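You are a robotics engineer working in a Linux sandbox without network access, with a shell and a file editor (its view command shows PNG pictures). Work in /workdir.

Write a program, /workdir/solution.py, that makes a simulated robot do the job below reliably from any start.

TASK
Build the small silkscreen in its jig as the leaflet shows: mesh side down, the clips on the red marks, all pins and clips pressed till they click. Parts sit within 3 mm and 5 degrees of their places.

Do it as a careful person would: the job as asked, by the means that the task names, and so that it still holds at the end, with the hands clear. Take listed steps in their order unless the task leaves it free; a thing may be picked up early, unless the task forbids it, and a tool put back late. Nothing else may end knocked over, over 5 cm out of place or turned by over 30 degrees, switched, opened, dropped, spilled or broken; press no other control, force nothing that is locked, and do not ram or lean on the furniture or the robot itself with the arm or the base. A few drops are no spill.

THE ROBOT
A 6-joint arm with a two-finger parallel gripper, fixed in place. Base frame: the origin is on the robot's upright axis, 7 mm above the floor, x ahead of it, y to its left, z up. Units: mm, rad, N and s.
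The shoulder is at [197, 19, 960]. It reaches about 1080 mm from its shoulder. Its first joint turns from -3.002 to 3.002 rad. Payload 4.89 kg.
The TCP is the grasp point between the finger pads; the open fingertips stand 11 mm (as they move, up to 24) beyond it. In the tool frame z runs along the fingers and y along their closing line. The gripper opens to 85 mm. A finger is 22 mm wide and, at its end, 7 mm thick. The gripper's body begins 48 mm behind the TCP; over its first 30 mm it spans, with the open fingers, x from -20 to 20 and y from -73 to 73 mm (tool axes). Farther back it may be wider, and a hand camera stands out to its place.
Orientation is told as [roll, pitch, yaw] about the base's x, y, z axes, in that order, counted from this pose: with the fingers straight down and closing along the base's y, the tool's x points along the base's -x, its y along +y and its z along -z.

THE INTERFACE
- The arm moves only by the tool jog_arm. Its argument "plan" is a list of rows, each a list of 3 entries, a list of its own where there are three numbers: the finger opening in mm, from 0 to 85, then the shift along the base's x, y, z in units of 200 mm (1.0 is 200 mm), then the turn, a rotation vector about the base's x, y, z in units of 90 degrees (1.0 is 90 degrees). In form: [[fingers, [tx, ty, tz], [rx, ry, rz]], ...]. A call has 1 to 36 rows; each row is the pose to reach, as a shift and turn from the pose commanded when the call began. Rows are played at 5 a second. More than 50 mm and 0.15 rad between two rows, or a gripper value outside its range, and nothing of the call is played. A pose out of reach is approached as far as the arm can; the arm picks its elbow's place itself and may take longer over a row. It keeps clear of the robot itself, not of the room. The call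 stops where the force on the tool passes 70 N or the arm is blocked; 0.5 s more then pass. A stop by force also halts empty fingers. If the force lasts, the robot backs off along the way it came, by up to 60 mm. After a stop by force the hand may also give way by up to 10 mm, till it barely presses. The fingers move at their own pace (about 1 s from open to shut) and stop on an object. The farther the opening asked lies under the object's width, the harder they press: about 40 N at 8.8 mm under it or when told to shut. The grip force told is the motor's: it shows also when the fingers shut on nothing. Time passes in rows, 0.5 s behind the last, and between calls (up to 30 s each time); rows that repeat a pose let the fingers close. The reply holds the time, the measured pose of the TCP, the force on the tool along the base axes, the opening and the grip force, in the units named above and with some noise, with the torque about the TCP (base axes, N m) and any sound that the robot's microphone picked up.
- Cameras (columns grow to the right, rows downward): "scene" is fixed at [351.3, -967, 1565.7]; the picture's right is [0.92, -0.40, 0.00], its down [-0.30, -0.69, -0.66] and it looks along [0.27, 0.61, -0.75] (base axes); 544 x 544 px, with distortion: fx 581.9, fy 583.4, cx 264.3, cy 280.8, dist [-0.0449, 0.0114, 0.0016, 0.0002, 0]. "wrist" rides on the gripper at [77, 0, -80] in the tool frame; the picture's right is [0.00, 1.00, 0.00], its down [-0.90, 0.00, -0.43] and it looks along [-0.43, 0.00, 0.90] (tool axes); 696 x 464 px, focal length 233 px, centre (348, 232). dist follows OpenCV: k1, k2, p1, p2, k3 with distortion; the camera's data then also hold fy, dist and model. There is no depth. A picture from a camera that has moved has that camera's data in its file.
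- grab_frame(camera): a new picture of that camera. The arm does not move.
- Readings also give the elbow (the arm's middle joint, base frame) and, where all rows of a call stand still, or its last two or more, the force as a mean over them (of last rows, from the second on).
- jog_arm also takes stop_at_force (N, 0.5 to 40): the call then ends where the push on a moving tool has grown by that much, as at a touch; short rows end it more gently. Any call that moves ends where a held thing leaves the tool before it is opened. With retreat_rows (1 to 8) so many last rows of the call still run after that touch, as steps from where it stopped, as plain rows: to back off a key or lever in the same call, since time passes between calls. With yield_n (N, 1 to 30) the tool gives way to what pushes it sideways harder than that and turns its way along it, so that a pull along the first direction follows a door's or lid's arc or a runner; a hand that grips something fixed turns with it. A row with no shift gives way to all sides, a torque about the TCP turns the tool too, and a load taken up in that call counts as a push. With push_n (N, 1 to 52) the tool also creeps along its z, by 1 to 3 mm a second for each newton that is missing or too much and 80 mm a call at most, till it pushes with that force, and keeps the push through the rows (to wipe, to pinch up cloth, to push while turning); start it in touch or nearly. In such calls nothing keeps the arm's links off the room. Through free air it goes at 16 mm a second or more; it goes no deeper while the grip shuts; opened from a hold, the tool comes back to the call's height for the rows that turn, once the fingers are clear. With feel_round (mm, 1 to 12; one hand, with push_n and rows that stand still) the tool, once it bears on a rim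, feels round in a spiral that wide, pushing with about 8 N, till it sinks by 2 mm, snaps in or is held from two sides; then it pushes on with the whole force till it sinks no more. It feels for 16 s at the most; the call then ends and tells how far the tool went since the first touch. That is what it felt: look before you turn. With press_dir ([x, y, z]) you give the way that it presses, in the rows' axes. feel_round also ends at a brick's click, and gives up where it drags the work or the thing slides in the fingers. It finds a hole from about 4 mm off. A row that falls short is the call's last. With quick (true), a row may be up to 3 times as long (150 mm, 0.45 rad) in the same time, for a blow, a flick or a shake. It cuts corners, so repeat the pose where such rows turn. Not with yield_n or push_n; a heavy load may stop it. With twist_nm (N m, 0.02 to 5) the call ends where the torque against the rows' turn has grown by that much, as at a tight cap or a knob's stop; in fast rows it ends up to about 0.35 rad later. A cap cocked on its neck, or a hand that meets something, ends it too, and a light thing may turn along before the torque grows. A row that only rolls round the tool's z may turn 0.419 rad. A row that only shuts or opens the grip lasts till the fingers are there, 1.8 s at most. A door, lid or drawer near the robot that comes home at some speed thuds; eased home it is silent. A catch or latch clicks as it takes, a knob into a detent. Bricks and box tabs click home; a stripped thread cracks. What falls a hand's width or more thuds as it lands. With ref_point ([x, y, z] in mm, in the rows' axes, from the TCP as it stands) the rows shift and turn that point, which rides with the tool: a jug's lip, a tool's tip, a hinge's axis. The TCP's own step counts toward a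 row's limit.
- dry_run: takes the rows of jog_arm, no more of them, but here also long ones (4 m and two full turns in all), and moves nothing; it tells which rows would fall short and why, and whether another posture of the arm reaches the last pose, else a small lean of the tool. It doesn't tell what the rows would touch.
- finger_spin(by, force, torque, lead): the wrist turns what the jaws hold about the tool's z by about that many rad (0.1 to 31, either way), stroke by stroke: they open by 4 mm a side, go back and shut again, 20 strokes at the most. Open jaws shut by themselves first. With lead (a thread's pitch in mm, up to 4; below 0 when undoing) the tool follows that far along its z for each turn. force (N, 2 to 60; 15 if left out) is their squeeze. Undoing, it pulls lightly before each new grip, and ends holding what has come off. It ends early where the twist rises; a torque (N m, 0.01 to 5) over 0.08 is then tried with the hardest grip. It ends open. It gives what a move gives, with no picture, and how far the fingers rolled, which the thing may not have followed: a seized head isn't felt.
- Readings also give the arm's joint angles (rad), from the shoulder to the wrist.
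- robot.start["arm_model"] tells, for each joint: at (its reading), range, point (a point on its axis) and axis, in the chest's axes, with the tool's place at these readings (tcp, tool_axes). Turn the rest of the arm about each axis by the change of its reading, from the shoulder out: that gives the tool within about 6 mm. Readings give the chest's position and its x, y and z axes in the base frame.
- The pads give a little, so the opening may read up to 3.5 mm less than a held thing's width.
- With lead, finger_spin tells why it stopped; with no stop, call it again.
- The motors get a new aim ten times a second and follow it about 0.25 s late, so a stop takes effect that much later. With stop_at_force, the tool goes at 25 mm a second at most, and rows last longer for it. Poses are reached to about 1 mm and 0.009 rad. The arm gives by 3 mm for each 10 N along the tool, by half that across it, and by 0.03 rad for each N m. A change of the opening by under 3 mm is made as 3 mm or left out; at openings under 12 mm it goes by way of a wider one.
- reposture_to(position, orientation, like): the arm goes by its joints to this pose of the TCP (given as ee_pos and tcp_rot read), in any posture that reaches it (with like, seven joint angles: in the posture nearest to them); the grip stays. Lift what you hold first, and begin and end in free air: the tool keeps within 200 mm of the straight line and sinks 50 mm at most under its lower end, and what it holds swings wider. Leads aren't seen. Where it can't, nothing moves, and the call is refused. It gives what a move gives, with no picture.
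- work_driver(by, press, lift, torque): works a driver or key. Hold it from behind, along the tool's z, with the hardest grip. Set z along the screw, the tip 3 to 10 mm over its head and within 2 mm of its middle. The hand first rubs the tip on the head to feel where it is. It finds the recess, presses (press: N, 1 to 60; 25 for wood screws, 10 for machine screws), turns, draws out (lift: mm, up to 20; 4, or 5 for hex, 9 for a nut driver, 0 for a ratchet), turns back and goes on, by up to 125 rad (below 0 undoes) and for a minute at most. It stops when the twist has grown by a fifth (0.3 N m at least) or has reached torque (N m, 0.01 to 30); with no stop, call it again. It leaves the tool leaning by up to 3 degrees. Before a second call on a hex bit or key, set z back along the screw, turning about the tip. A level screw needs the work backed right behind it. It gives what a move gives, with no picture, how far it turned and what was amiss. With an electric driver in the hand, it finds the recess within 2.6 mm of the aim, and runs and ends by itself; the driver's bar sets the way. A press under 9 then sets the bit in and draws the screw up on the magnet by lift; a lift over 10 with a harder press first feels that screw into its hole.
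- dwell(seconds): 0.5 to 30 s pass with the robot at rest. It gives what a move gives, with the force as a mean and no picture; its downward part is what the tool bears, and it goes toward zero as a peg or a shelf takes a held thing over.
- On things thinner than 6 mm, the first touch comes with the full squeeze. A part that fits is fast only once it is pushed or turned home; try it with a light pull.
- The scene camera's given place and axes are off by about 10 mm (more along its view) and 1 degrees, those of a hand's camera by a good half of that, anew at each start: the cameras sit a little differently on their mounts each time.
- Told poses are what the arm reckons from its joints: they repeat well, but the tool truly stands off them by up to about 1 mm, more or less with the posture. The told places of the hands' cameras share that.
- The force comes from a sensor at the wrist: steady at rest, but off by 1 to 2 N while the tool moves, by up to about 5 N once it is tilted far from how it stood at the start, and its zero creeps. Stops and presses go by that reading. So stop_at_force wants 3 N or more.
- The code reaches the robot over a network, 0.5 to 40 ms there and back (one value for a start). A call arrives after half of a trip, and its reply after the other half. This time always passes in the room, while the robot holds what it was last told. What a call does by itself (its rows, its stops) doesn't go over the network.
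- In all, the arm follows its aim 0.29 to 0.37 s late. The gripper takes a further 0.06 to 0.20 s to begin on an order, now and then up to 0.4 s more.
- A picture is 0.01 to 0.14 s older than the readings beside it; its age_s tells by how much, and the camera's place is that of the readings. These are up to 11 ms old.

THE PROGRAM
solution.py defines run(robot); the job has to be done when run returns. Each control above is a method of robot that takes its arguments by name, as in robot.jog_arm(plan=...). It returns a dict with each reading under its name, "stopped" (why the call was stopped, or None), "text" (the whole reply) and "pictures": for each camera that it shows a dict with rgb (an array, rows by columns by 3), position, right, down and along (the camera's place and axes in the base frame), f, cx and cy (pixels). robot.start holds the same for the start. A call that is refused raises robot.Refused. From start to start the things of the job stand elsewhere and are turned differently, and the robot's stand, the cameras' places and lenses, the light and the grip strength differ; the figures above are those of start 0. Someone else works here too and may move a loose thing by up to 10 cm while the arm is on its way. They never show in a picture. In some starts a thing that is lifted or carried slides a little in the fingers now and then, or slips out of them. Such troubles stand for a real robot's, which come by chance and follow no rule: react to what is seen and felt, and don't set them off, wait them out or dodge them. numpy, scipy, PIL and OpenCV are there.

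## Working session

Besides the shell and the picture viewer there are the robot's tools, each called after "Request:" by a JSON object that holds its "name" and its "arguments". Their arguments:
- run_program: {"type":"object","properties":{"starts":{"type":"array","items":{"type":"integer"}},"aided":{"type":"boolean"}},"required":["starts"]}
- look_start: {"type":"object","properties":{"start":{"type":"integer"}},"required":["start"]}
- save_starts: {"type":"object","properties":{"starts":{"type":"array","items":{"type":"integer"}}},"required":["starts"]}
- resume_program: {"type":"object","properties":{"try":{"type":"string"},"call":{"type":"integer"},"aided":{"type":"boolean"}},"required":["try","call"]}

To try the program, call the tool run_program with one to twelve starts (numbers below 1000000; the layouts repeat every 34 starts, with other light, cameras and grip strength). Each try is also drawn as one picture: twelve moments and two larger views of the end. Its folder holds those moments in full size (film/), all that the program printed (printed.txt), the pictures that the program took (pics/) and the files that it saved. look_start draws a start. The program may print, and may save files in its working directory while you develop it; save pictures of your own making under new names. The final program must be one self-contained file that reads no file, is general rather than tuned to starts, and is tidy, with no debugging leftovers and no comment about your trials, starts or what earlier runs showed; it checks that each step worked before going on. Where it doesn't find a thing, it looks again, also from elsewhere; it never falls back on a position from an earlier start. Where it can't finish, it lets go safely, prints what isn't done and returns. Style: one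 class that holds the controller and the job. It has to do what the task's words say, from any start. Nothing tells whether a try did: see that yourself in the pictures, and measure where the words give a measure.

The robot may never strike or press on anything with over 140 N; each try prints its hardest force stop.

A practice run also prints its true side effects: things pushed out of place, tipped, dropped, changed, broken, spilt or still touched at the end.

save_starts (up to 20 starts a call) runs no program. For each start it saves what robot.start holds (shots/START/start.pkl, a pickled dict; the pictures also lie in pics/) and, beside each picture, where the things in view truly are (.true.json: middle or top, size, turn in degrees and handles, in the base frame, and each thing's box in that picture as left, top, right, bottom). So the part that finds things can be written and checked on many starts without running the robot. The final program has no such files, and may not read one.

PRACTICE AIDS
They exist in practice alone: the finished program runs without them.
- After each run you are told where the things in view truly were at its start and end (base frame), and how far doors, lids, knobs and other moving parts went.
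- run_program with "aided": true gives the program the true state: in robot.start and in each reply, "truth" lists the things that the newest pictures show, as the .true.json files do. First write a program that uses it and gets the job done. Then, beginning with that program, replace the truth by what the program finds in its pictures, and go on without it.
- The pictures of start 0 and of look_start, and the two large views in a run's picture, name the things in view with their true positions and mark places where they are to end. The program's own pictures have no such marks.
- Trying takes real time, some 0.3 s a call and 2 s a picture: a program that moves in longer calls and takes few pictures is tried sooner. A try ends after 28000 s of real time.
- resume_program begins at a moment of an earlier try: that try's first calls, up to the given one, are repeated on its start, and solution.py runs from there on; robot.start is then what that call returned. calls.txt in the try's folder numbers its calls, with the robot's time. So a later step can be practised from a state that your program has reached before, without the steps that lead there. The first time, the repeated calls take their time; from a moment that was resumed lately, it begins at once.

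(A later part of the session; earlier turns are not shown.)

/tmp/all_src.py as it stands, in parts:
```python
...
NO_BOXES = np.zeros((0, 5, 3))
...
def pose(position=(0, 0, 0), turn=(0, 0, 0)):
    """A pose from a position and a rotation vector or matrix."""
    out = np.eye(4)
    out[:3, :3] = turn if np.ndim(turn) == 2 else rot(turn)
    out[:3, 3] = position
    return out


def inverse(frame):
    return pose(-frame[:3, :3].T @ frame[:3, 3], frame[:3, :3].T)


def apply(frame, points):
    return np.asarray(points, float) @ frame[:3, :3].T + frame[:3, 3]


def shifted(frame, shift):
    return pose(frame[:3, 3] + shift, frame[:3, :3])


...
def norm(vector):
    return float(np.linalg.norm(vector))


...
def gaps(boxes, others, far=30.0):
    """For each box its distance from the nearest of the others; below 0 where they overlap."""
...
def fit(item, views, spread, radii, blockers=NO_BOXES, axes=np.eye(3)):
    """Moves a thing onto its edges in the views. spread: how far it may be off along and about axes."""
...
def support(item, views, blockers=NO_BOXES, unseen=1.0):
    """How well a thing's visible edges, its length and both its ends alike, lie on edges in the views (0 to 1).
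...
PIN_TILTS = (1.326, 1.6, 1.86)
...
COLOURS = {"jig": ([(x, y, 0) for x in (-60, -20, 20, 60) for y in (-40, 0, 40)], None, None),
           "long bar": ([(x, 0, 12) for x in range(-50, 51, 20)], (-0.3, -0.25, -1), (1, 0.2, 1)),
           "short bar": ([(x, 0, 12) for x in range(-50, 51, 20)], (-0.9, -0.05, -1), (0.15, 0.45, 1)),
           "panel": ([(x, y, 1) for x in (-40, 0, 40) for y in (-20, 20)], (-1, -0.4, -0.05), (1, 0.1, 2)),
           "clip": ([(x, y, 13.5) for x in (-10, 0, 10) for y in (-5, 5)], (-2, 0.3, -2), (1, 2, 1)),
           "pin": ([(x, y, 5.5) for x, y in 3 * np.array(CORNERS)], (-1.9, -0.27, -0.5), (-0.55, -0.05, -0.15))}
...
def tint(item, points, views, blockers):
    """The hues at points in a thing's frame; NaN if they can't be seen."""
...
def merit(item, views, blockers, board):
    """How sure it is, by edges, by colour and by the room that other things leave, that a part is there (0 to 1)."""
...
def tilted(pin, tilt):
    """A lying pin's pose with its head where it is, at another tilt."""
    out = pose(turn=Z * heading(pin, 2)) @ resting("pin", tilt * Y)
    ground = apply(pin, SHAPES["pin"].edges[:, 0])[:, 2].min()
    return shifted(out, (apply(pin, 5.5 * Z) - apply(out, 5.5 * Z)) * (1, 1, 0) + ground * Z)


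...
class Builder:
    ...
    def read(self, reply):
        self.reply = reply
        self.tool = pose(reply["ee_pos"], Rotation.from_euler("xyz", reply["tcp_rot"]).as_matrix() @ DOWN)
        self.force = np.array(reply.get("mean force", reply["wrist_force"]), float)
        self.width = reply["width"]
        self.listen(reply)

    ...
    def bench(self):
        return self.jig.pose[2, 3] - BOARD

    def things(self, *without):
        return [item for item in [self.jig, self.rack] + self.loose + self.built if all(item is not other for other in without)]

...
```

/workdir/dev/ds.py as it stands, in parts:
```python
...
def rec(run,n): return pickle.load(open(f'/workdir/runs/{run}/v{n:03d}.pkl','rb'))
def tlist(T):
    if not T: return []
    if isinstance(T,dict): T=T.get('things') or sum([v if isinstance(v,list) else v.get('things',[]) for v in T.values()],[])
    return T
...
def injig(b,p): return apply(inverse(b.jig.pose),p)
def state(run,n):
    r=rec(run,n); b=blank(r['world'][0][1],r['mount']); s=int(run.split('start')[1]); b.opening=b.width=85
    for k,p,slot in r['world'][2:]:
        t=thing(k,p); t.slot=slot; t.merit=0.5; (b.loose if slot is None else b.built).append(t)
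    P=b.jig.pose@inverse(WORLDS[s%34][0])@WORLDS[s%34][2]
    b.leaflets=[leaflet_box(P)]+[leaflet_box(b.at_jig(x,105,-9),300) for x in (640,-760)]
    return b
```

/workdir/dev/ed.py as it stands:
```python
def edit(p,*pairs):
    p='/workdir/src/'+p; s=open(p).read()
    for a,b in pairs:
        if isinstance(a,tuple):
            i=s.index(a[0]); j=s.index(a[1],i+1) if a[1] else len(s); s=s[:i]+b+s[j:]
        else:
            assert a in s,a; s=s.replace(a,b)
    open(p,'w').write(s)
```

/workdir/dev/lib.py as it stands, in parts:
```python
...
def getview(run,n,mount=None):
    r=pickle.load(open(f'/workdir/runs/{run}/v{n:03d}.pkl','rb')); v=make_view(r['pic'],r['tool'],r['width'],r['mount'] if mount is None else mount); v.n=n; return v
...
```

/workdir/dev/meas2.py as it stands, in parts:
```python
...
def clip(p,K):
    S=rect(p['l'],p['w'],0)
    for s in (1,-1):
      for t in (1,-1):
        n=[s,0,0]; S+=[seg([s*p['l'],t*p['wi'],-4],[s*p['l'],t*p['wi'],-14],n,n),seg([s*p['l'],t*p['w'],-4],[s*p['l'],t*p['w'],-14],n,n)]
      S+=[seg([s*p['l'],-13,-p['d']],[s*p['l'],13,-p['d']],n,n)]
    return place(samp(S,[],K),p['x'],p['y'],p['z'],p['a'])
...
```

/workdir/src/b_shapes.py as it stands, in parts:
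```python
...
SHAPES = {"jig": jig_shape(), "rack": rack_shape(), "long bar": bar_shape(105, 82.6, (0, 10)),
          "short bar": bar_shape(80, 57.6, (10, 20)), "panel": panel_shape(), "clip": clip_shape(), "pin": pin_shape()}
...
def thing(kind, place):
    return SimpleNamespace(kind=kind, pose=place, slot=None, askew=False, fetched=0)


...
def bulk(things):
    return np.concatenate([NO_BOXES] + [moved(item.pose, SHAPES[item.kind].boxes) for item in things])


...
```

```bash
cd /workdir && cat src/o_job.py
```

```text
    # ---- Taking and placing ----

    def close_ups(self, item):
        """Two pictures of a part from opposite sides, or from wherever it can be seen."""
        pin, views = item.kind == "pin", []
        middle, side = apply(item.pose, (0, 0, 0 if pin else 10)), heading(item.pose, 2 * pin) + np.pi / 2
        side += np.pi * (abs(wrap(side - lean_and_yaw(self.aim)[1])) > np.pi / 2)
        self.opening = 85.0
        for extra, turn in itertools.product((0, 60), (0, 1, 0.75, 0.25, -0.75, -0.25, 0.5, -0.5)):
            if len(views) < 2:
                distance = extra + (140 if item.kind in SMALL else 190)
                views += filter(None, [self.look_at(middle, distance, [side + np.pi * turn], slant=0.42 if item.kind in SMALL else 0.14)])
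        return views

    def inspect(self, item):
        """Measures a loose part from close by, and looks round for it if it isn't there."""
        for _ in range(3):
            spot, views = item.pose[:3, 3], self.close_ups(item)
            self.loose = [other for other in self.loose if other is not item]
            if not views:
                break
            settle(item, views, bulk(self.things()), self.board, 6)
            log("inspect", item.kind, [v.n for v in views], "merit %.2f" % item.merit, "tilt %.1f" % np.degrees(np.arccos(item.pose[2, 2])), apply(inverse(self.jig.pose), item.pose[:3, 3]), true(self, item))
            if item.merit < SURE[item.kind] + 0.1:
                x, y, _ = apply(inverse(self.jig.pose), spot)
                others = self.guesses(item.kind, plan_area(views, (x, y), (140, 140)), True)
                best = max([item] + others, key=lambda other: other.merit - norm(other.pose[:3, 3] - spot) / 1500)
                settle(best, views, bulk(self.things()), self.board, 3)
                item.pose, item.merit, item.askew = best.pose, best.merit, best.askew
                log("  round", "merit %.2f" % item.merit, "tilt %.1f" % np.degrees(np.arccos(item.pose[2, 2])), apply(inverse(self.jig.pose), item.pose[:3, 3]), true(self, item))
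            if item.merit < max(LIKELY[item.kind], SURE[item.kind] * 0.9 ** (self.setbacks + 1)):
                break
            self.loose.append(item)
            if norm(item.pose[:3, 3] - spot) < 15:
                if item.kind == "pin":
                    tilt = np.arccos(item.pose[2, 2])
                    tilt = next((usual for usual in PIN_TILTS[:2] if abs(tilt - usual) < 0.14), tilt)
                    item.pose = pose(item.pose[:3, 3], Z * heading(item.pose, 2)) @ pose(turn=tilt * Y)
                return
        self.doubted.append(spot)
        raise Trouble(f"a {item.kind} isn't where it was")

    def take(self, item, grasp):
        """Picks a part up after a last look at it."""
        self.travel(backed(item.pose @ grasp.tool, HOVER), grasp.opening)
        view, blockers, before = self.snap(), bulk(self.things(item)), item.pose
        fit(item, [view], (1.0, 1.0, 0.2, 0.003, 0.003, 0.02), (3, 2, 1.5), blockers)
        log("  hover", view.n, difference(item.pose, before)[:3], "support %.2f" % support(item, [view], blockers))
        if support(item, [view], blockers) < 0.8 * LIKELY[item.kind]:
            raise Trouble(f"a {item.kind} was moved")
        tool = item.pose @ grasp.tool
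        self.go(backed(tool, 22))
        self.go(tool, step=6.0, stop_at_force=6)
        short = self.tool[2, 3] - tool[2, 3]
        if short > 2.0:
            raise Trouble(f"the fingers met something beside a {item.kind}")
        grip, nominal = inverse(self.tool) @ item.pose, inverse(grasp.tool)
        self.set_fingers(0.0)
        log("  shut", "short %.1f" % short, self.width, self.reply["gripper_force"])
        if self.width < 3.0 or (grasp.exact and abs(self.width - grasp.width) > 2.5):
            self.set_fingers(grasp.opening)
            raise Trouble(f"the fingers missed a {item.kind}")
        self.grip = nudged(nominal, difference(grip, nominal) * (1, 0, 1, 0, 1, 0))
        self.held, item.grasp, item.source = item, grasp, self.aim
        self.loose = [other for other in self.loose if other is not item]
        self.go(shifted(self.aim, 26 * Z))
        self.check_hold()

    def holding(self):
        return self.held is not None and self.width > 3.0

    def check_hold(self):
        if not self.holding():
            raise Trouble(f"a {self.held.kind} slipped out")
        if self.held.grasp.exact and abs(self.width - self.held.grasp.width) > 2.5:
            raise Trouble(f"a {self.held.kind} has turned in the fingers")

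    def follow_slide(self):
        """Looks whether the held part has slid in the fingers.

        A small part's slide shows only across the line of sight, and its turn only if it is a pin's and large.
        """
        view, kind, tries = self.snap(), self.held.kind, []
        held, line = self.tool @ self.grip, self.tool[:3, 1]
        across = unit(np.cross(line, held[:3, 3] - view.camera[:3, 3]))
        spread = (2.0, 0.3, 0.1 if kind in SMALL else 2.0, 0.01, 0.04 if kind == "clip" else 0.1, 0.01)
        for slide, turn in [(0, 0), (4, 0), (8, 0)] + [(2, s * 0.2) for s in SIGNS if kind != "clip"]:
            other = thing(kind, nudged(held, np.r_[-slide * Z, turn * line]))
            fit(other, [view], spread, (7, 5, 4, 3, 2, 1.5, 1.5), axes=np.c_[across, line, np.cross(across, line)])
            slid = difference(other.pose, held)
            tries.append((support(other, [view]) + 0.08 - 0.015 * norm(slid[:3]), slid))
        sure, slid = max(tries, key=lambda entry: entry[0])
        shift, turn = slid[:3], slid[3:] @ line
        if kind in SMALL:
            way = -Z if abs(across[2]) > 0.6 else across
            shift, turn = way * (shift @ across) / (way @ across), turn * (kind == "pin" and abs(turn) > 0.24)
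        shift = shift - line * (shift @ line)
        self.held.pose = held
        log("  in hand", view.n, shift, "%.2f" % turn, "sure %.2f" % sure, "w %.1f" % self.width, true(self, self.held))
        if sure > SURE[kind] and shift[2] < 1 and (norm(shift) > 1.6 or abs(turn) > 0.02):
            self.grip = inverse(self.tool) @ nudged(held, np.r_[shift, turn * line])
            log("  SLID")

    def let_go(self, opening):
        """Opens the fingers, rising as much as the lower one would sink, and draws back."""
        self.held, self.opening = None, opening
        self.play([shifted(self.aim, int((opening - self.width) / 2 * abs(self.aim[2, 1])) * Z)] * 3)
        self.go(backed(self.aim, HOVER))

    def rake(self, item):
        """Pushes a part that can't be taken to where there is more room."""
        stroke = self.stroke(item)
        if not stroke:
            raise Trouble(f"a {item.kind} can't be reached")
        start, end = stroke
        self.travel(shifted(start, HOVER * Z), 0.0)
        self.set_fingers(0.0)
        if self.go(start, step=6.0, stop_at_force=4):
            self.go(end, step=4.0, stop_at_force=6)
        log("  RAKE", difference(self.tool, start)[:3], self.reply["stopped"])
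        item.pose = shifted(item.pose, 0.8 * (self.tool[:3, 3] - start[:3, 3]) * (1, 1, 0))
        self.go(shifted(self.aim, HOVER * Z + 0.1 * (start[:3, 3] - end[:3, 3])))

    def lower(self, goal, offset):
        """Lowers the held part gently to its goal, a pin giving way to its hole; tells how far short it stopped."""
        tool = shifted(goal.pose, offset - goal.lift * Z) @ inverse(self.grip)
        self.go(shifted(tool, 15 * Z))
        if self.held.kind == "pin" and goal.slot is not None:
            self.go(shifted(tool, 8 * Z), step=2.0, stop_at_force=6)
            for force in (8, 14, 20):
                if 1.5 < self.tool[2, 3] - tool[2, 3] < (10.0 if force == 8 else ENTERED["pin"]):
                    self.go(shifted(self.aim, (tool[2, 3] - 1 - self.aim[2, 3]) * Z), step=1.0, stop_at_force=force, yield_n=1.5)
                    log("    yield", force, difference(self.tool, tool)[:3], bool(self.reply["stopped"]))
        else:
            self.go(shifted(tool, -Z), step=3.0, stop_at_force=4 if goal.slot is None else 8)
        return self.tool[2, 3] - tool[2, 3]

    def put(self, way):
        """Brings the held part to its goal, trying close beside where it doesn't enter, and lets go."""
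        item, goal = self.held, way.goal
        self.travel(shifted(goal.pose, 24 * Z) @ inverse(self.grip))
        self.check_hold()
        if item.grasp.exact:
            self.follow_slide()
        along = unit((goal.pose @ inverse(self.grip))[:3, 1 if item.kind == "clip" else 0] * (1, 1, 0))
        step = 2.2 if item.kind == "pin" else 1.1
        for ahead, aside in ((0, 0), (1, 0), (-1, 0), (0, 1), (0, -1), (2, 0), (-2, 0), *CORNERS, (0, 2), (0, -2), (3, 0)):
            short = self.lower(goal, step * (ahead * along + aside * np.cross(Z, along)))
            log("  put", (ahead, aside), "short %.1f" % short, self.force, heard(self))
            self.check_hold()
            if short < ENTERED[item.kind] or goal.slot is None:
                item.pose = self.tool @ self.grip
                return self.let_go(way.release)
            self.go(shifted(self.aim, 8 * Z))
        raise Trouble(f"a {item.kind} didn't go in")

    def fingertips_on(self, point):
        """A tool pose with the shut fingertips on a point, leaning outward only as far as the reach asks for."""
        obstacles, now = self.obstacles(), lean_and_yaw(self.aim)[1]
        tools = [tool_pose(point, heading(self.jig.pose) + turn) for turn in np.arange(4) * np.pi / 2]
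        tools += [tool_pose(point, np.arctan2(point[1], point[0] - 60), lean * outward(point)) @ pose(-8 * X) for lean in (0.1, 0.2, 0.3)]
        tools = [tool @ pose((PAD_GIVE - fingertip(0)) * Z) for tool in tools]
        return min(tools, key=lambda tool: self.strain(shifted(tool, 6 * Z), 0.0, obstacles)[0]
                   + abs(lean_and_yaw(tool)[1] - now) / 4 + 20 * norm(tool[:2, 2]))

    def press(self, point, force, draw=0.0):
        """Presses on a point, harder step by step and shifting it only by draw, till it clicks or bears the force.

        Tells how high over the point the fingertips first touched something.
        """
        tool = self.fingertips_on(point)
        self.travel(shifted(tool, 22 * Z), 0.0)
        self.set_fingers(0.0)
        idle, clicks = self.force, self.clicks
        self.go(shifted(tool, -4 * Z), step=4.0, stop_at_force=4)
        height = self.tool[2, 3] - tool[2, 3]
        for _ in range(14):
            load, off = self.force - idle, apply(self.tool - tool, fingertip(0) * Z) - draw
            if self.clicks > clicks or load[2] > force or off[2] < -3:
                break
            push = -np.clip(min(force - load[2], 9 + load[2]) / 3, 2, 6) * (Z + SAG * unit(point * (1, 1, 0)))
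            self.go(shifted(self.aim, push + (0.1 * load - 0.7 * off) * (1, 1, 0)), step=2.0)
        log("  press", "%.0f N" % (self.force - idle)[2], "touch %.1f" % height, "end", difference(self.tool, tool)[:3], (self.force - idle)[:2], "lean %.1f" % norm(tool[:2, 2]), "snap" * (self.clicks > clicks))
        self.go(shifted(tool, 22 * Z), step=15.0)
        return height

    def seated(self, item):
        """Measures a bar or the panel in the jig; true if it lies flat in its place."""
        place = min(twins(item.kind, self.jig.pose @ PLACES[item.kind][item.slot]), key=lambda twin: norm(rotvec(twin @ inverse(item.pose))))
        views, blockers, half = self.close_ups(item), bulk(self.things(item)), SHAPES[item.kind].boxes[0, 4]
        corners = [(s * half[0], t * half[1] * (item.kind == "panel"), 10) for s, t in CORNERS]
        tries = [thing(item.kind, shifted(place, lift * Z)) for lift in (0, 5, 10)]
        for other in tries:
            fit(other, views, (2, 2, 4, 0.06, 0.06, 0.03), (7, 5, 4, 3, 2, 1.5), blockers)
            other.merit = support(other, views, blockers)
        best = max(tries, key=lambda other: other.merit)
        off = apply(best.pose, corners) - apply(place, corners)
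        log("  sits", [v.n for v in views], apply(inverse(self.jig.pose), best.pose[:3, 3]), off[:, 2], "support %.2f" % best.merit)
        highest = np.array(corners)[off[:, 2] > off[:, 2].max() - 2].mean(axis=0)
        flat = best.merit > 0.4 and abs(off[:, 2]).max() < 2.0 and abs(off[:, :2]).max() < 3.0
        item.pose = nudged(place, difference(best.pose, place) * (1, 1, 0, 0, 0, 1)) if flat else best.pose
        item.high = apply(best.pose, highest * (0.85, 0.92, 2))
        return flat

    def click(self, item, clicks):
        """Presses a pin or a clip till it has clicked, or a pin is felt to be home already."""
        if item.kind == "pin":
            for force in (55, 60):
                if self.clicks == clicks and abs(self.press(apply(item.pose, HEAD_HEIGHT * Z), force)) < 1.5:
                    return True
        else:
            inward = -np.sign(PLACES["clip"][item.slot][1, 3]) * self.jig.pose[:3, 1]
            for offset, draw, force in ((3, 0.9, 50), (10, 2.0, 55), (-4, -0.3, 60)):
                if self.clicks == clicks:
                    self.press(apply(item.pose, CLIP_HEIGHT * Z) + offset * inward, force, draw * inward)
        return self.clicks > clicks

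    def secure(self, item, clicks):
        """Makes sure of a part that has been put in its place: by its click, or by a look and a nudge."""
        self.built.append(item)
        done = False
        try:
            done = self.click(item, clicks) if item.kind in SMALL else self.seated(item)
            if not done and item.kind not in SMALL:
                self.press(item.high, 10)
                done = self.seated(item)
        finally:
            if not done:
                self.built.pop()
        if not done:
            raise Trouble(f"a {item.kind} doesn't sit in its place")
        self.setbacks = 0
        if item.kind == "pin" and not self.vacancies("pin"):
            for bar in self.built[:4]:
                self.seated(bar)

    def add(self, kind):
        """Brings one part of a kind to its place, or at least to a spot from where it can get there."""
        items, clicks = sorted((item for item in self.loose if item.kind == kind), key=lambda item: (item.slot is None, -item.merit)), self.clicks
        if not items:
            raise Trouble(f"a {kind} wasn't found")
        for item in items:
            if item.slot is not None:
                self.loose = [other for other in self.loose if other is not item]
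                item.pose = self.place_of(kind, item.slot)
                return self.secure(item, clicks)
            self.inspect(item)
            way = self.choose(item)
            if way.cost < np.inf:
                break
        else:
            self.setbacks += 1
            return self.rake(item)
        log("  way cost %.1f slot" % way.cost, way.goal.slot, "lean %.0f/%.0f" % tuple(np.degrees(np.arccos(-0.99999 * (p @ way.grasp.tool)[2, 2])) for p in (item.pose, way.goal.pose)), "cam", "low" if way.grasp.tool[2, 0] > 0 else "high", "%.0f %.0f" % (way.grasp.opening, way.release), "" if way.grasp.exact else "ROUGH")
        self.take(item, way.grasp)
        self.put(way)
        item.slot, item.askew = way.goal.slot, False
        if item.slot is None:
            item.pose = shifted(way.goal.pose, -way.goal.lift * Z)
            item.merit, item.fetched = 1.0, item.fetched + 1
            return self.loose.append(item)
        if kind in SMALL:
            item.pose = self.place_of(kind, item.slot)
        return self.secure(item, clicks)

    # ---- The job ----

    def back_off(self):
        """Lifts the hand clear, and lays back what it still holds."""
        self.go(shifted(self.aim, 30 * Z), stop_at_force=20)
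        if self.holding():
            self.travel(shifted(self.held.source, 30 * Z))
            self.go(self.held.source, step=4.0, stop_at_force=5)
            self.let_go(self.held.grasp.opening)
        self.held = None

    def stand_clear(self):
        """Sets down what the hand may still hold, and leaves the hand open well over the bench."""
        if self.holding():
            self.go(shifted(self.aim, (self.bench() - self.aim[2, 3]) * Z), step=5.0, stop_at_force=4)
            self.let_go(self.width + 10)
        self.opening = 85.0
        self.go(shifted(self.aim, 100 * Z - 30 * unit(self.aim[:3, 3] * (1, 1, 0))), stop_at_force=20)

    def undone(self):
        """The kinds of the parts that aren't built in yet, in the leaflet's order."""
        return [kind for kind in PLACES for _ in self.vacancies(kind)]

    def build(self):
        """Adds part after part; after a setback it backs off and looks again."""
        trouble = None
        for _ in range(MOST_STEPS):
            if not self.undone() or self.setbacks > MOST_SETBACKS:
                break
            try:
                if trouble:
                    self.back_off()
                if self.board is None:
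                    self.first_look()
                elif trouble:
                    self.look_again()
                trouble = None
                self.add(self.undone()[0])
            except (Trouble, self.robot.Refused) as error:
                log("TROUBLE", error, self.reply["stopped"], heard(self), self.jig and apply(inverse(self.jig.pose), self.tool[:3, 3]))
                trouble, self.setbacks = error, self.setbacks + 1
        self.stand_clear()
        log("GAVE UP" if self.undone() else "DONE")
        if self.undone():
            print(f"Not done: {', '.join(self.undone())} still to be fitted ({trouble or 'no progress'}).")
        else:
            print("The silkscreen is built.")


def run(robot):
    Builder(robot).build()
```

```bash
cd /workdir && cat dev/t26.py && cat dev/t18.py && cat dev/ds.py && timeout 300 python dev/t26.py "[('029_start115',51,'pin',(121,-152))]"
```

```text
exec(open('/workdir/dev/ds.py').read())
def job(a):
    run,n,kind,xy=a
    r=rec(run,n+1); b=blank(r['world'][0][1],r['mount']); b.board=tint(b.jig,COLOURS['jig'][0],[getview(run,k) for k in range(5,16)],NO_BOXES)
    for k,p,slot in r['world'][2:]:
        t=thing(k,p); t.slot=slot; (b.loose if slot is None else b.built).append(t)
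    it=min((i for i in b.loose if i.kind==kind),key=lambda i:norm(apply(inverse(b.jig.pose),i.pose[:3,3])[:2]-xy))
    V=[getview(run,n),getview(run,n+1)]
    for v in V: v.n=0
    b.close_ups=lambda item:V; out=[]; t=time.time()
    globals()['true']=lambda *a:''; globals()['log']=lambda *x: out.append(' '.join(str(y) for y in x if isinstance(y,str)))
    if os.environ.get("F"): SURE[kind]=0.9; b.setbacks=5
    try: b.inspect(it)
    except Trouble as e: out.append(str(e))
    return f'{a} {out} {time.time()-t:.0f}s'
with Pool(2) as p: print('\n'.join(p.map(job,eval(sys.argv[1]))))
exec(open('/workdir/dev/ds.py').read())
def job(key):
    b,S,T=scene(key); t0=time.time(); G=[]; g=b.guesses
    def rec_(*a): r=g(*a); G.extend(r); return r
    b.guesses=rec_; b.find(S)
    def err(it): return min([(norm(apply(it.pose,MID.get(it.kind,(0,0,10)))-c),t['tilt']) for k,c,t in T if k==it.kind],default=(999,0))
    s=f'{key} {time.time()-t0:.0f}s'
    for k in RESTS:
        m=[it.merit for it in b.loose if it.kind==k and err(it)[0]<5]; f=[it.merit for it in G if it.kind==k and err(it)[0]>17 and gaps(bulk([it]),bulk(b.loose)).min()>-4 or any(it is o for o in b.loose) and it.kind==k and err(it)[0]>17]
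        if m or f: s+=f' {k[:2]} {min(m,default=0):.2f}/{max(f,default=0):.2f}'.replace('0.','.')
    for it in b.loose:
        e,tl=err(it); tilt=np.degrees(np.arccos(it.pose[2,2]))
        if e>2.8 or abs(tilt-tl)>20: s+=f' [{it.kind} e{e:.1f} m{it.merit:.2f} t{tilt:.0f}/{tl} {injig(b,it.pose[:3,3]).round()}]'
    s+=''.join(f' MISSING {k}' for k in RESTS if b.missing(k))
    return s
if __name__=='__main__':
    keys=eval(sys.argv[1])
    with Pool(2) as p: print('\n'.join(p.map(job,keys,1)))
exec(open('/workdir/dev/lib.py').read())
from multiprocessing import Pool
import re
cv2.setNumThreads(1)
def log(*a): pass
MID={'pin':(0,0,-3.5),'clip':(0,0,7.3)}
def rec(run,n): return pickle.load(open(f'/workdir/runs/{run}/v{n:03d}.pkl','rb'))
def tlist(T):
    if not T: return []
    if isinstance(T,dict): T=T.get('things') or sum([v if isinstance(v,list) else v.get('things',[]) for v in T.values()],[])
    return T
def blank(jig,mount):
    b=Builder.__new__(Builder); b.loose,b.built,b.held,b.doubted,b.hunches=[],[],None,[],[]; b.settle_on(jig); b.mount=mount; b.chance=np.random.default_rng(0); b.setbacks=0; return b
WORLDS=pickle.load(open('/workdir/dev/worlds.pkl','rb'))
def scene(key):
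    """key: start number, or (run, first, last). Gives builder, views, true loose parts."""
    if isinstance(key,int):
        st,S=load_survey(key); b=blank(st['jig'],st['mount']); b.board=tint(b.jig,COLOURS['jig'][0],S,NO_BOXES); T=parts(key); s=key
    else:
        run,a,z=key; r=rec(run,z); b=blank(r['world'][0][1],r['mount']); S=[getview(run,n) for n in range(a,z+1)]; s=int(run.split('start')[1])
        b.board=tint(b.jig,COLOURS['jig'][0],[getview(run,n,r['mount']) for n in range(5,16)],NO_BOXES)
        for k,p,slot in r['world'][2:]:
            if slot is not None: t=thing(k,p); t.slot=slot; b.built.append(t)
        T=[]
        for n in range(z,a-1,-1):
            for t in tlist(rec(run,n)['truth']):
                c=np.array(t['centre'])
                if t['name'] in KIND and not any(k==KIND[t['name']] and norm(c-c2)<6 for k,c2,_ in T): T.append((KIND[t['name']],c,t))
        T=[(k,c,t) for k,c,t in T if not any(o.kind==k and norm(apply(o.pose,MID.get(k,(0,0,10)))-c)<5 for o in b.built)]
    P=b.jig.pose@inverse(WORLDS[s%34][0])@WORLDS[s%34][2]
    b.leaflets=[leaflet_box(P)]+[leaflet_box(b.at_jig(x,105,-9),300) for x in (640,-760)]
    return b,S,T
def again(*nums):
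    out=[]
    for num in nums:
        for f in sorted(glob.glob(f'/workdir/runs/{num}_*/log.txt')):
            out+=[(f.split('/')[-2],int(l.split()[-2]),int(l.split()[-1])) for l in open(f) if ' found ' in l]
    return out
def injig(b,p): return apply(inverse(b.jig.pose),p)
def state(run,n):
    r=rec(run,n); b=blank(r['world'][0][1],r['mount']); s=int(run.split('start')[1]); b.opening=b.width=85
    for k,p,slot in r['world'][2:]:
        t=thing(k,p); t.slot=slot; t.merit=0.5; (b.loose if slot is None else b.built).append(t)
    P=b.jig.pose@inverse(WORLDS[s%34][0])@WORLDS[s%34][2]
    b.leaflets=[leaflet_box(P)]+[leaflet_box(b.at_jig(x,105,-9),300) for x in (640,-760)]
    return b
('029_start115', 51, 'pin', (121, -152)) ['inspect pin merit 0.41 tilt 99.1 ', '  round merit 0.39 tilt 99.1 '] 6s
```

```bash
cd /workdir && cat > dev/t38.py <<'EOF'
exec(open('/workdir/dev/ds.py').read())
run,n,kind,xy='029_start115',51,'pin',(121,-152)
b=state(run,n-1); b.board=tint(b.jig,COLOURS['jig'][0],[getview(run,k) for k in range(5,16)],NO_BOXES)
it=min((i for i in b.loose if i.kind==kind),key=lambda i:norm(apply(inverse(b.jig.pose),i.pose[:3,3])[:2]-xy))
print(injig(b,it.pose[:3,3]),np.degrees(np.arccos(it.pose[2,2])))
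V=[getview(run,n),getview(run,n+1)]
for t in tlist(rec(run,n)['truth']):
    if t['name']=='corner pin': print(injig(b,np.array(t['centre'])),t['tilt'])
print('mid',injig(b,apply(it.pose,(0,0,-3.5))))
b.loose=[o for o in b.loose if o is not it]
bl=bulk(b.things())
for askew in (False,True):
  for tl in PIN_TILTS:
    for g in (0,1):
        p=tilted(it.pose,tl)
        if g: p=shifted(p,(b.bench()-apply(p,SHAPES['pin'].edges[:,0])[:,2].min())*Z)
        o=thing('pin',p); tilt=0.15 if askew else 0.06
        fit(o,V,(6,6,4.0 if askew else 0.5,tilt,tilt,0.2),[r for r in (9,7,5,4,3,3,2,2,1.5) if r<=7+3*askew],bl)
        print(askew,tl,g,'merit %.2f'%merit(o,V,bl,b.board),'sup %.2f'%support(o,V,bl,0),injig(b,apply(o.pose,(0,0,-3.5))).round(1),'%.0f'%np.degrees(np.arccos(o.pose[2,2])),'ground %.1f'%(apply(o.pose,SHAPES['pin'].edges[:,0])[:,2].min()-b.bench()),'gap %.1f'%gaps(bulk([o]),bl).min())
EOF
timeout 300 python dev/t38.py; grep -h "inspect pin" runs/02[2389]_*/log.txt | sed -E 's/.*merit ([0-9.]+) tilt ([0-9.]+).* T (\[[^]]*\]) tilt ([0-9.]+).*/\1 \2 \4 \3/' | awk '{d=$2-$3; if(d<0)d=-d; if(d>7) print}'
```

```text
[ 120.775 -152.518   -1.203] 81.00279653927181
[ 122.474 -150.742   -2.883] 76
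[ 92.662 -69.383  16.117] 0
[-297.837   38.984   -2.883] 76
[-95.38  -69.553  16.117] 0
mid [ 122.774 -149.698   -1.751]
False 1.326 0 merit 0.41 sup 0.41 [ 122.8 -150.2   -2. ] 79 ground -0.2 gap 27.6
False 1.326 1 merit 0.40 sup 0.40 [ 122.8 -150.2   -2. ] 79 ground -0.2 gap 27.6
False 1.6 0 merit 0.21 sup 0.21 [ 122.7 -149.6   -0.2] 91 ground 0.5 gap 28.4
False 1.6 1 merit 0.23 sup 0.23 [ 122.7 -149.5   -0.1] 92 ground 0.6 gap 28.3
False 1.86 0 merit 0.41 sup 0.41 [ 123.  -149.4    2.1] 99 ground 1.0 gap 28.0
False 1.86 1 merit 0.41 sup 0.41 [ 123.  -149.4    2.2] 99 ground 1.0 gap 28.0
True 1.326 0 merit 0.40 sup 0.40 [ 122.9 -150.3   -2. ] 79 ground -0.2 gap 27.4
True 1.326 1 merit 0.39 sup 0.39 [ 122.9 -150.3   -2. ] 79 ground -0.2 gap 27.4
True 1.6 0 merit 0.39 sup 0.39 [ 122.8 -150.2   -1.9] 80 ground -0.2 gap 27.5
True 1.6 1 merit 0.39 sup 0.39 [ 122.8 -150.2   -1.9] 80 ground -0.2 gap 27.5
True 1.86 0 merit 0.42 sup 0.42 [ 123.  -149.5    2. ] 97 ground 1.3 gap 28.0
True 1.86 1 merit 0.41 sup 0.41 [ 123.  -149.5    2. ] 97 ground 1.3 gap 28.0
0.24 91.0 76 [ 3.2  0.8 -1.4]
0.60 82.4 92 [ 0.6 -1.3  1. ]
0.18 92.5 76 [-4.2 -1.7 -1.8]
0.25 78.8 92 [ 7.1 -1.3  1.9]
0.33 83.5 92 [ -3.7   1.1 -12.7]
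0.03 73.9 91 [3.4 6.5 1.8]
0.06 77.3 91 [ 4.8 -5.   0.7]
0.66 83.4 76 [ 0.2 -0.1 -0.9]
0.02 104.0 0 [ 62.2 -35.2  11.6]
0.08 91.5 0 [-30.6  41.1   1. ]
0.43 85.9 76 [ 1.6 -0.2 -0.9]
0.46 83.2 92 [-0.6 -0.2  0.5]
0.32 103.5 92 [-1.3 -4.8 -3.3]
0.45 105.7 92 [-0.1 -0.6 -1.4]
0.38 84.3 92 [ 1.  -0.7  1.1]
0.24 92.5 76 [-2.4 -4.3 -1.6]
0.48 101.9 92 [-0.  -0.8 -2.8]
0.06 107.9 92 [-3.3  7.2 -4.1]
0.02 106.8 76 [ 3.7 13.2 -4.5]
0.37 100.1 91 [-0.7 -0.3 -1.9]
0.27 99.7 76 [ 5.9 15.7 -4.2]
0.56 83.7 76 [ 1.3  0.5 -1.3]
0.62 83.3 92 [ 0.5 -0.4  1.2]
0.49 78.4 92 [ 0.7 -2.5  0.7]
0.60 87.0 76 [-0.1 -0.4 -0.6]
0.22 99.6 110 [-0.3 -2.7 -1.7]
0.01 107.2 92 [  0.8 -61.4  -2.8]
0.41 99.1 76 [-0.6 -1.3 -5. ]
```

```bash
cd /workdir && python - <<'EOF'
exec(open('/workdir/dev/ed.py').read())
edit('e_detect.py',
('''    if item.kind == "pin":
        shine = tint(item, [(0, 0, z) for z in (-7, -10, -13)], views, blockers)[0] - colour[0]
        sure *= np.clip(np.nan_to_num(shine) / 0.45, 0.3, 1)
    return float(sure * np.clip((gaps(bulk([item]), blockers).min() + 6) / 3.5, 0, 1))
''','''    gap = gaps(bulk([item]), blockers).min()
    if item.kind == "pin":
        shine = tint(item, [(0, 0, z) for z in (-7, -10, -13)], views, blockers)[0] - colour[0]
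        leans_on_nothing = -0.7 < item.pose[2, 2] < -0.1 and gap > 3
        sure *= np.clip(np.nan_to_num(shine) / 0.45, 0.3, 1) * (0.7 if leans_on_nothing else 1)
    return float(sure * np.clip((gap + 6) / 3.5, 0, 1))
'''))
EOF
cat dev/lib.py | head -20; dev/mk.sh dev/log.py; timeout 300 python dev/t26.py "[('029_start115',51,'pin',(121,-152))]"; ls -d runs/029*; timeout 550 python dev/t18.py "[('029_start108',5,15),('029_start115',5,15),('029_start111',5,15),('029_start112',5,15),('029_start114',5,15),('029_start117',5,15)]"
```

```text
import sys,glob,pickle,time,json,os
sys.path.insert(0,'/workdir/dev')
from mont import mont
_src=''.join(open(_f).read() for _f in sorted(glob.glob('/workdir/src/*.py'))); open('/tmp/all_src.py','w').write(_src); exec(compile(_src,'/tmp/all_src.py','exec'))
np.set_printoptions(precision=3,suppress=True,linewidth=170)
def oldviews(run):
    out=[]
    for f in sorted(glob.glob(f'/workdir/runs/{run}/v*.pkl')):
        r=pickle.load(open(f,'rb'))
        if r['pic']['rgb'].shape[1]==696: out.append(make_view(r['pic'],pose(r['p'],r['R']),r['g']))
    return out
def show(view,items=(),S=1.5,blockers=np.zeros((0,5,3)),hand=False,radius=1.5,crop=None,half=60):
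    im=((np.clip(view.rgb,0,255)[:,:,::-1]/255)**0.8*255).astype(np.uint8)
    if hand: im[view.free==0,0]=150
    o=np.zeros(2); size=(int(im.shape[1]*S),int(im.shape[0]*S))
    if crop is not None: o=project(view,np.array(crop,float))-half; size=(int(2*half*S),)*2
    im=cv2.warpAffine(im,np.array([[S,0,-o[0]*S],[0,S,-o[1]*S]]),size,flags=cv2.INTER_CUBIC)
    for it in items:
        s=trace(view,it,radius,blockers)
        if s is None: continue
1576 solution.py
('029_start115', 51, 'pin', (121, -152)) ['inspect pin merit 0.41 tilt 79.3 ', '  round merit 0.40 tilt 79.1 '] 6s
runs/029_start102
runs/029_start103
runs/029_start104
runs/029_start105
runs/029_start106
runs/029_start108
runs/029_start111
runs/029_start112
runs/029_start114
runs/029_start115
runs/029_start117
runs/029_start94
('029_start108', 5, 15) 9s pa .76/.00 lo .75/.00 sh .59/.27 cl .53/.16 pi .51/.16
('029_start115', 5, 15) 9s pa .80/.00 lo .76/.13 sh .59/.11 cl .57/.09 pi .43/.16
('029_start111', 5, 15) 27s pa .90/.00 lo .87/.00 sh .81/.10 cl .62/.04 pi .36/.33 [pin e3.3 m0.36 t84/91 [ -19. -139.    2.]]
('029_start112', 5, 15) 9s pa .74/.00 lo .71/.00 sh .70/.11 cl .52/.16 pi .46/.23
('029_start114', 5, 15) 9s pa .75/.00 lo .77/.00 sh .65/.11 cl .54/.20 pi .45/.26 [panel e2.8 m0.75 t0/0 [229.  56.  -8.]]
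('029_start117', 5, 15) 9s pa .86/.00 lo .80/.00 sh .82/.13 cl .54/.05 pi .48/.29
```

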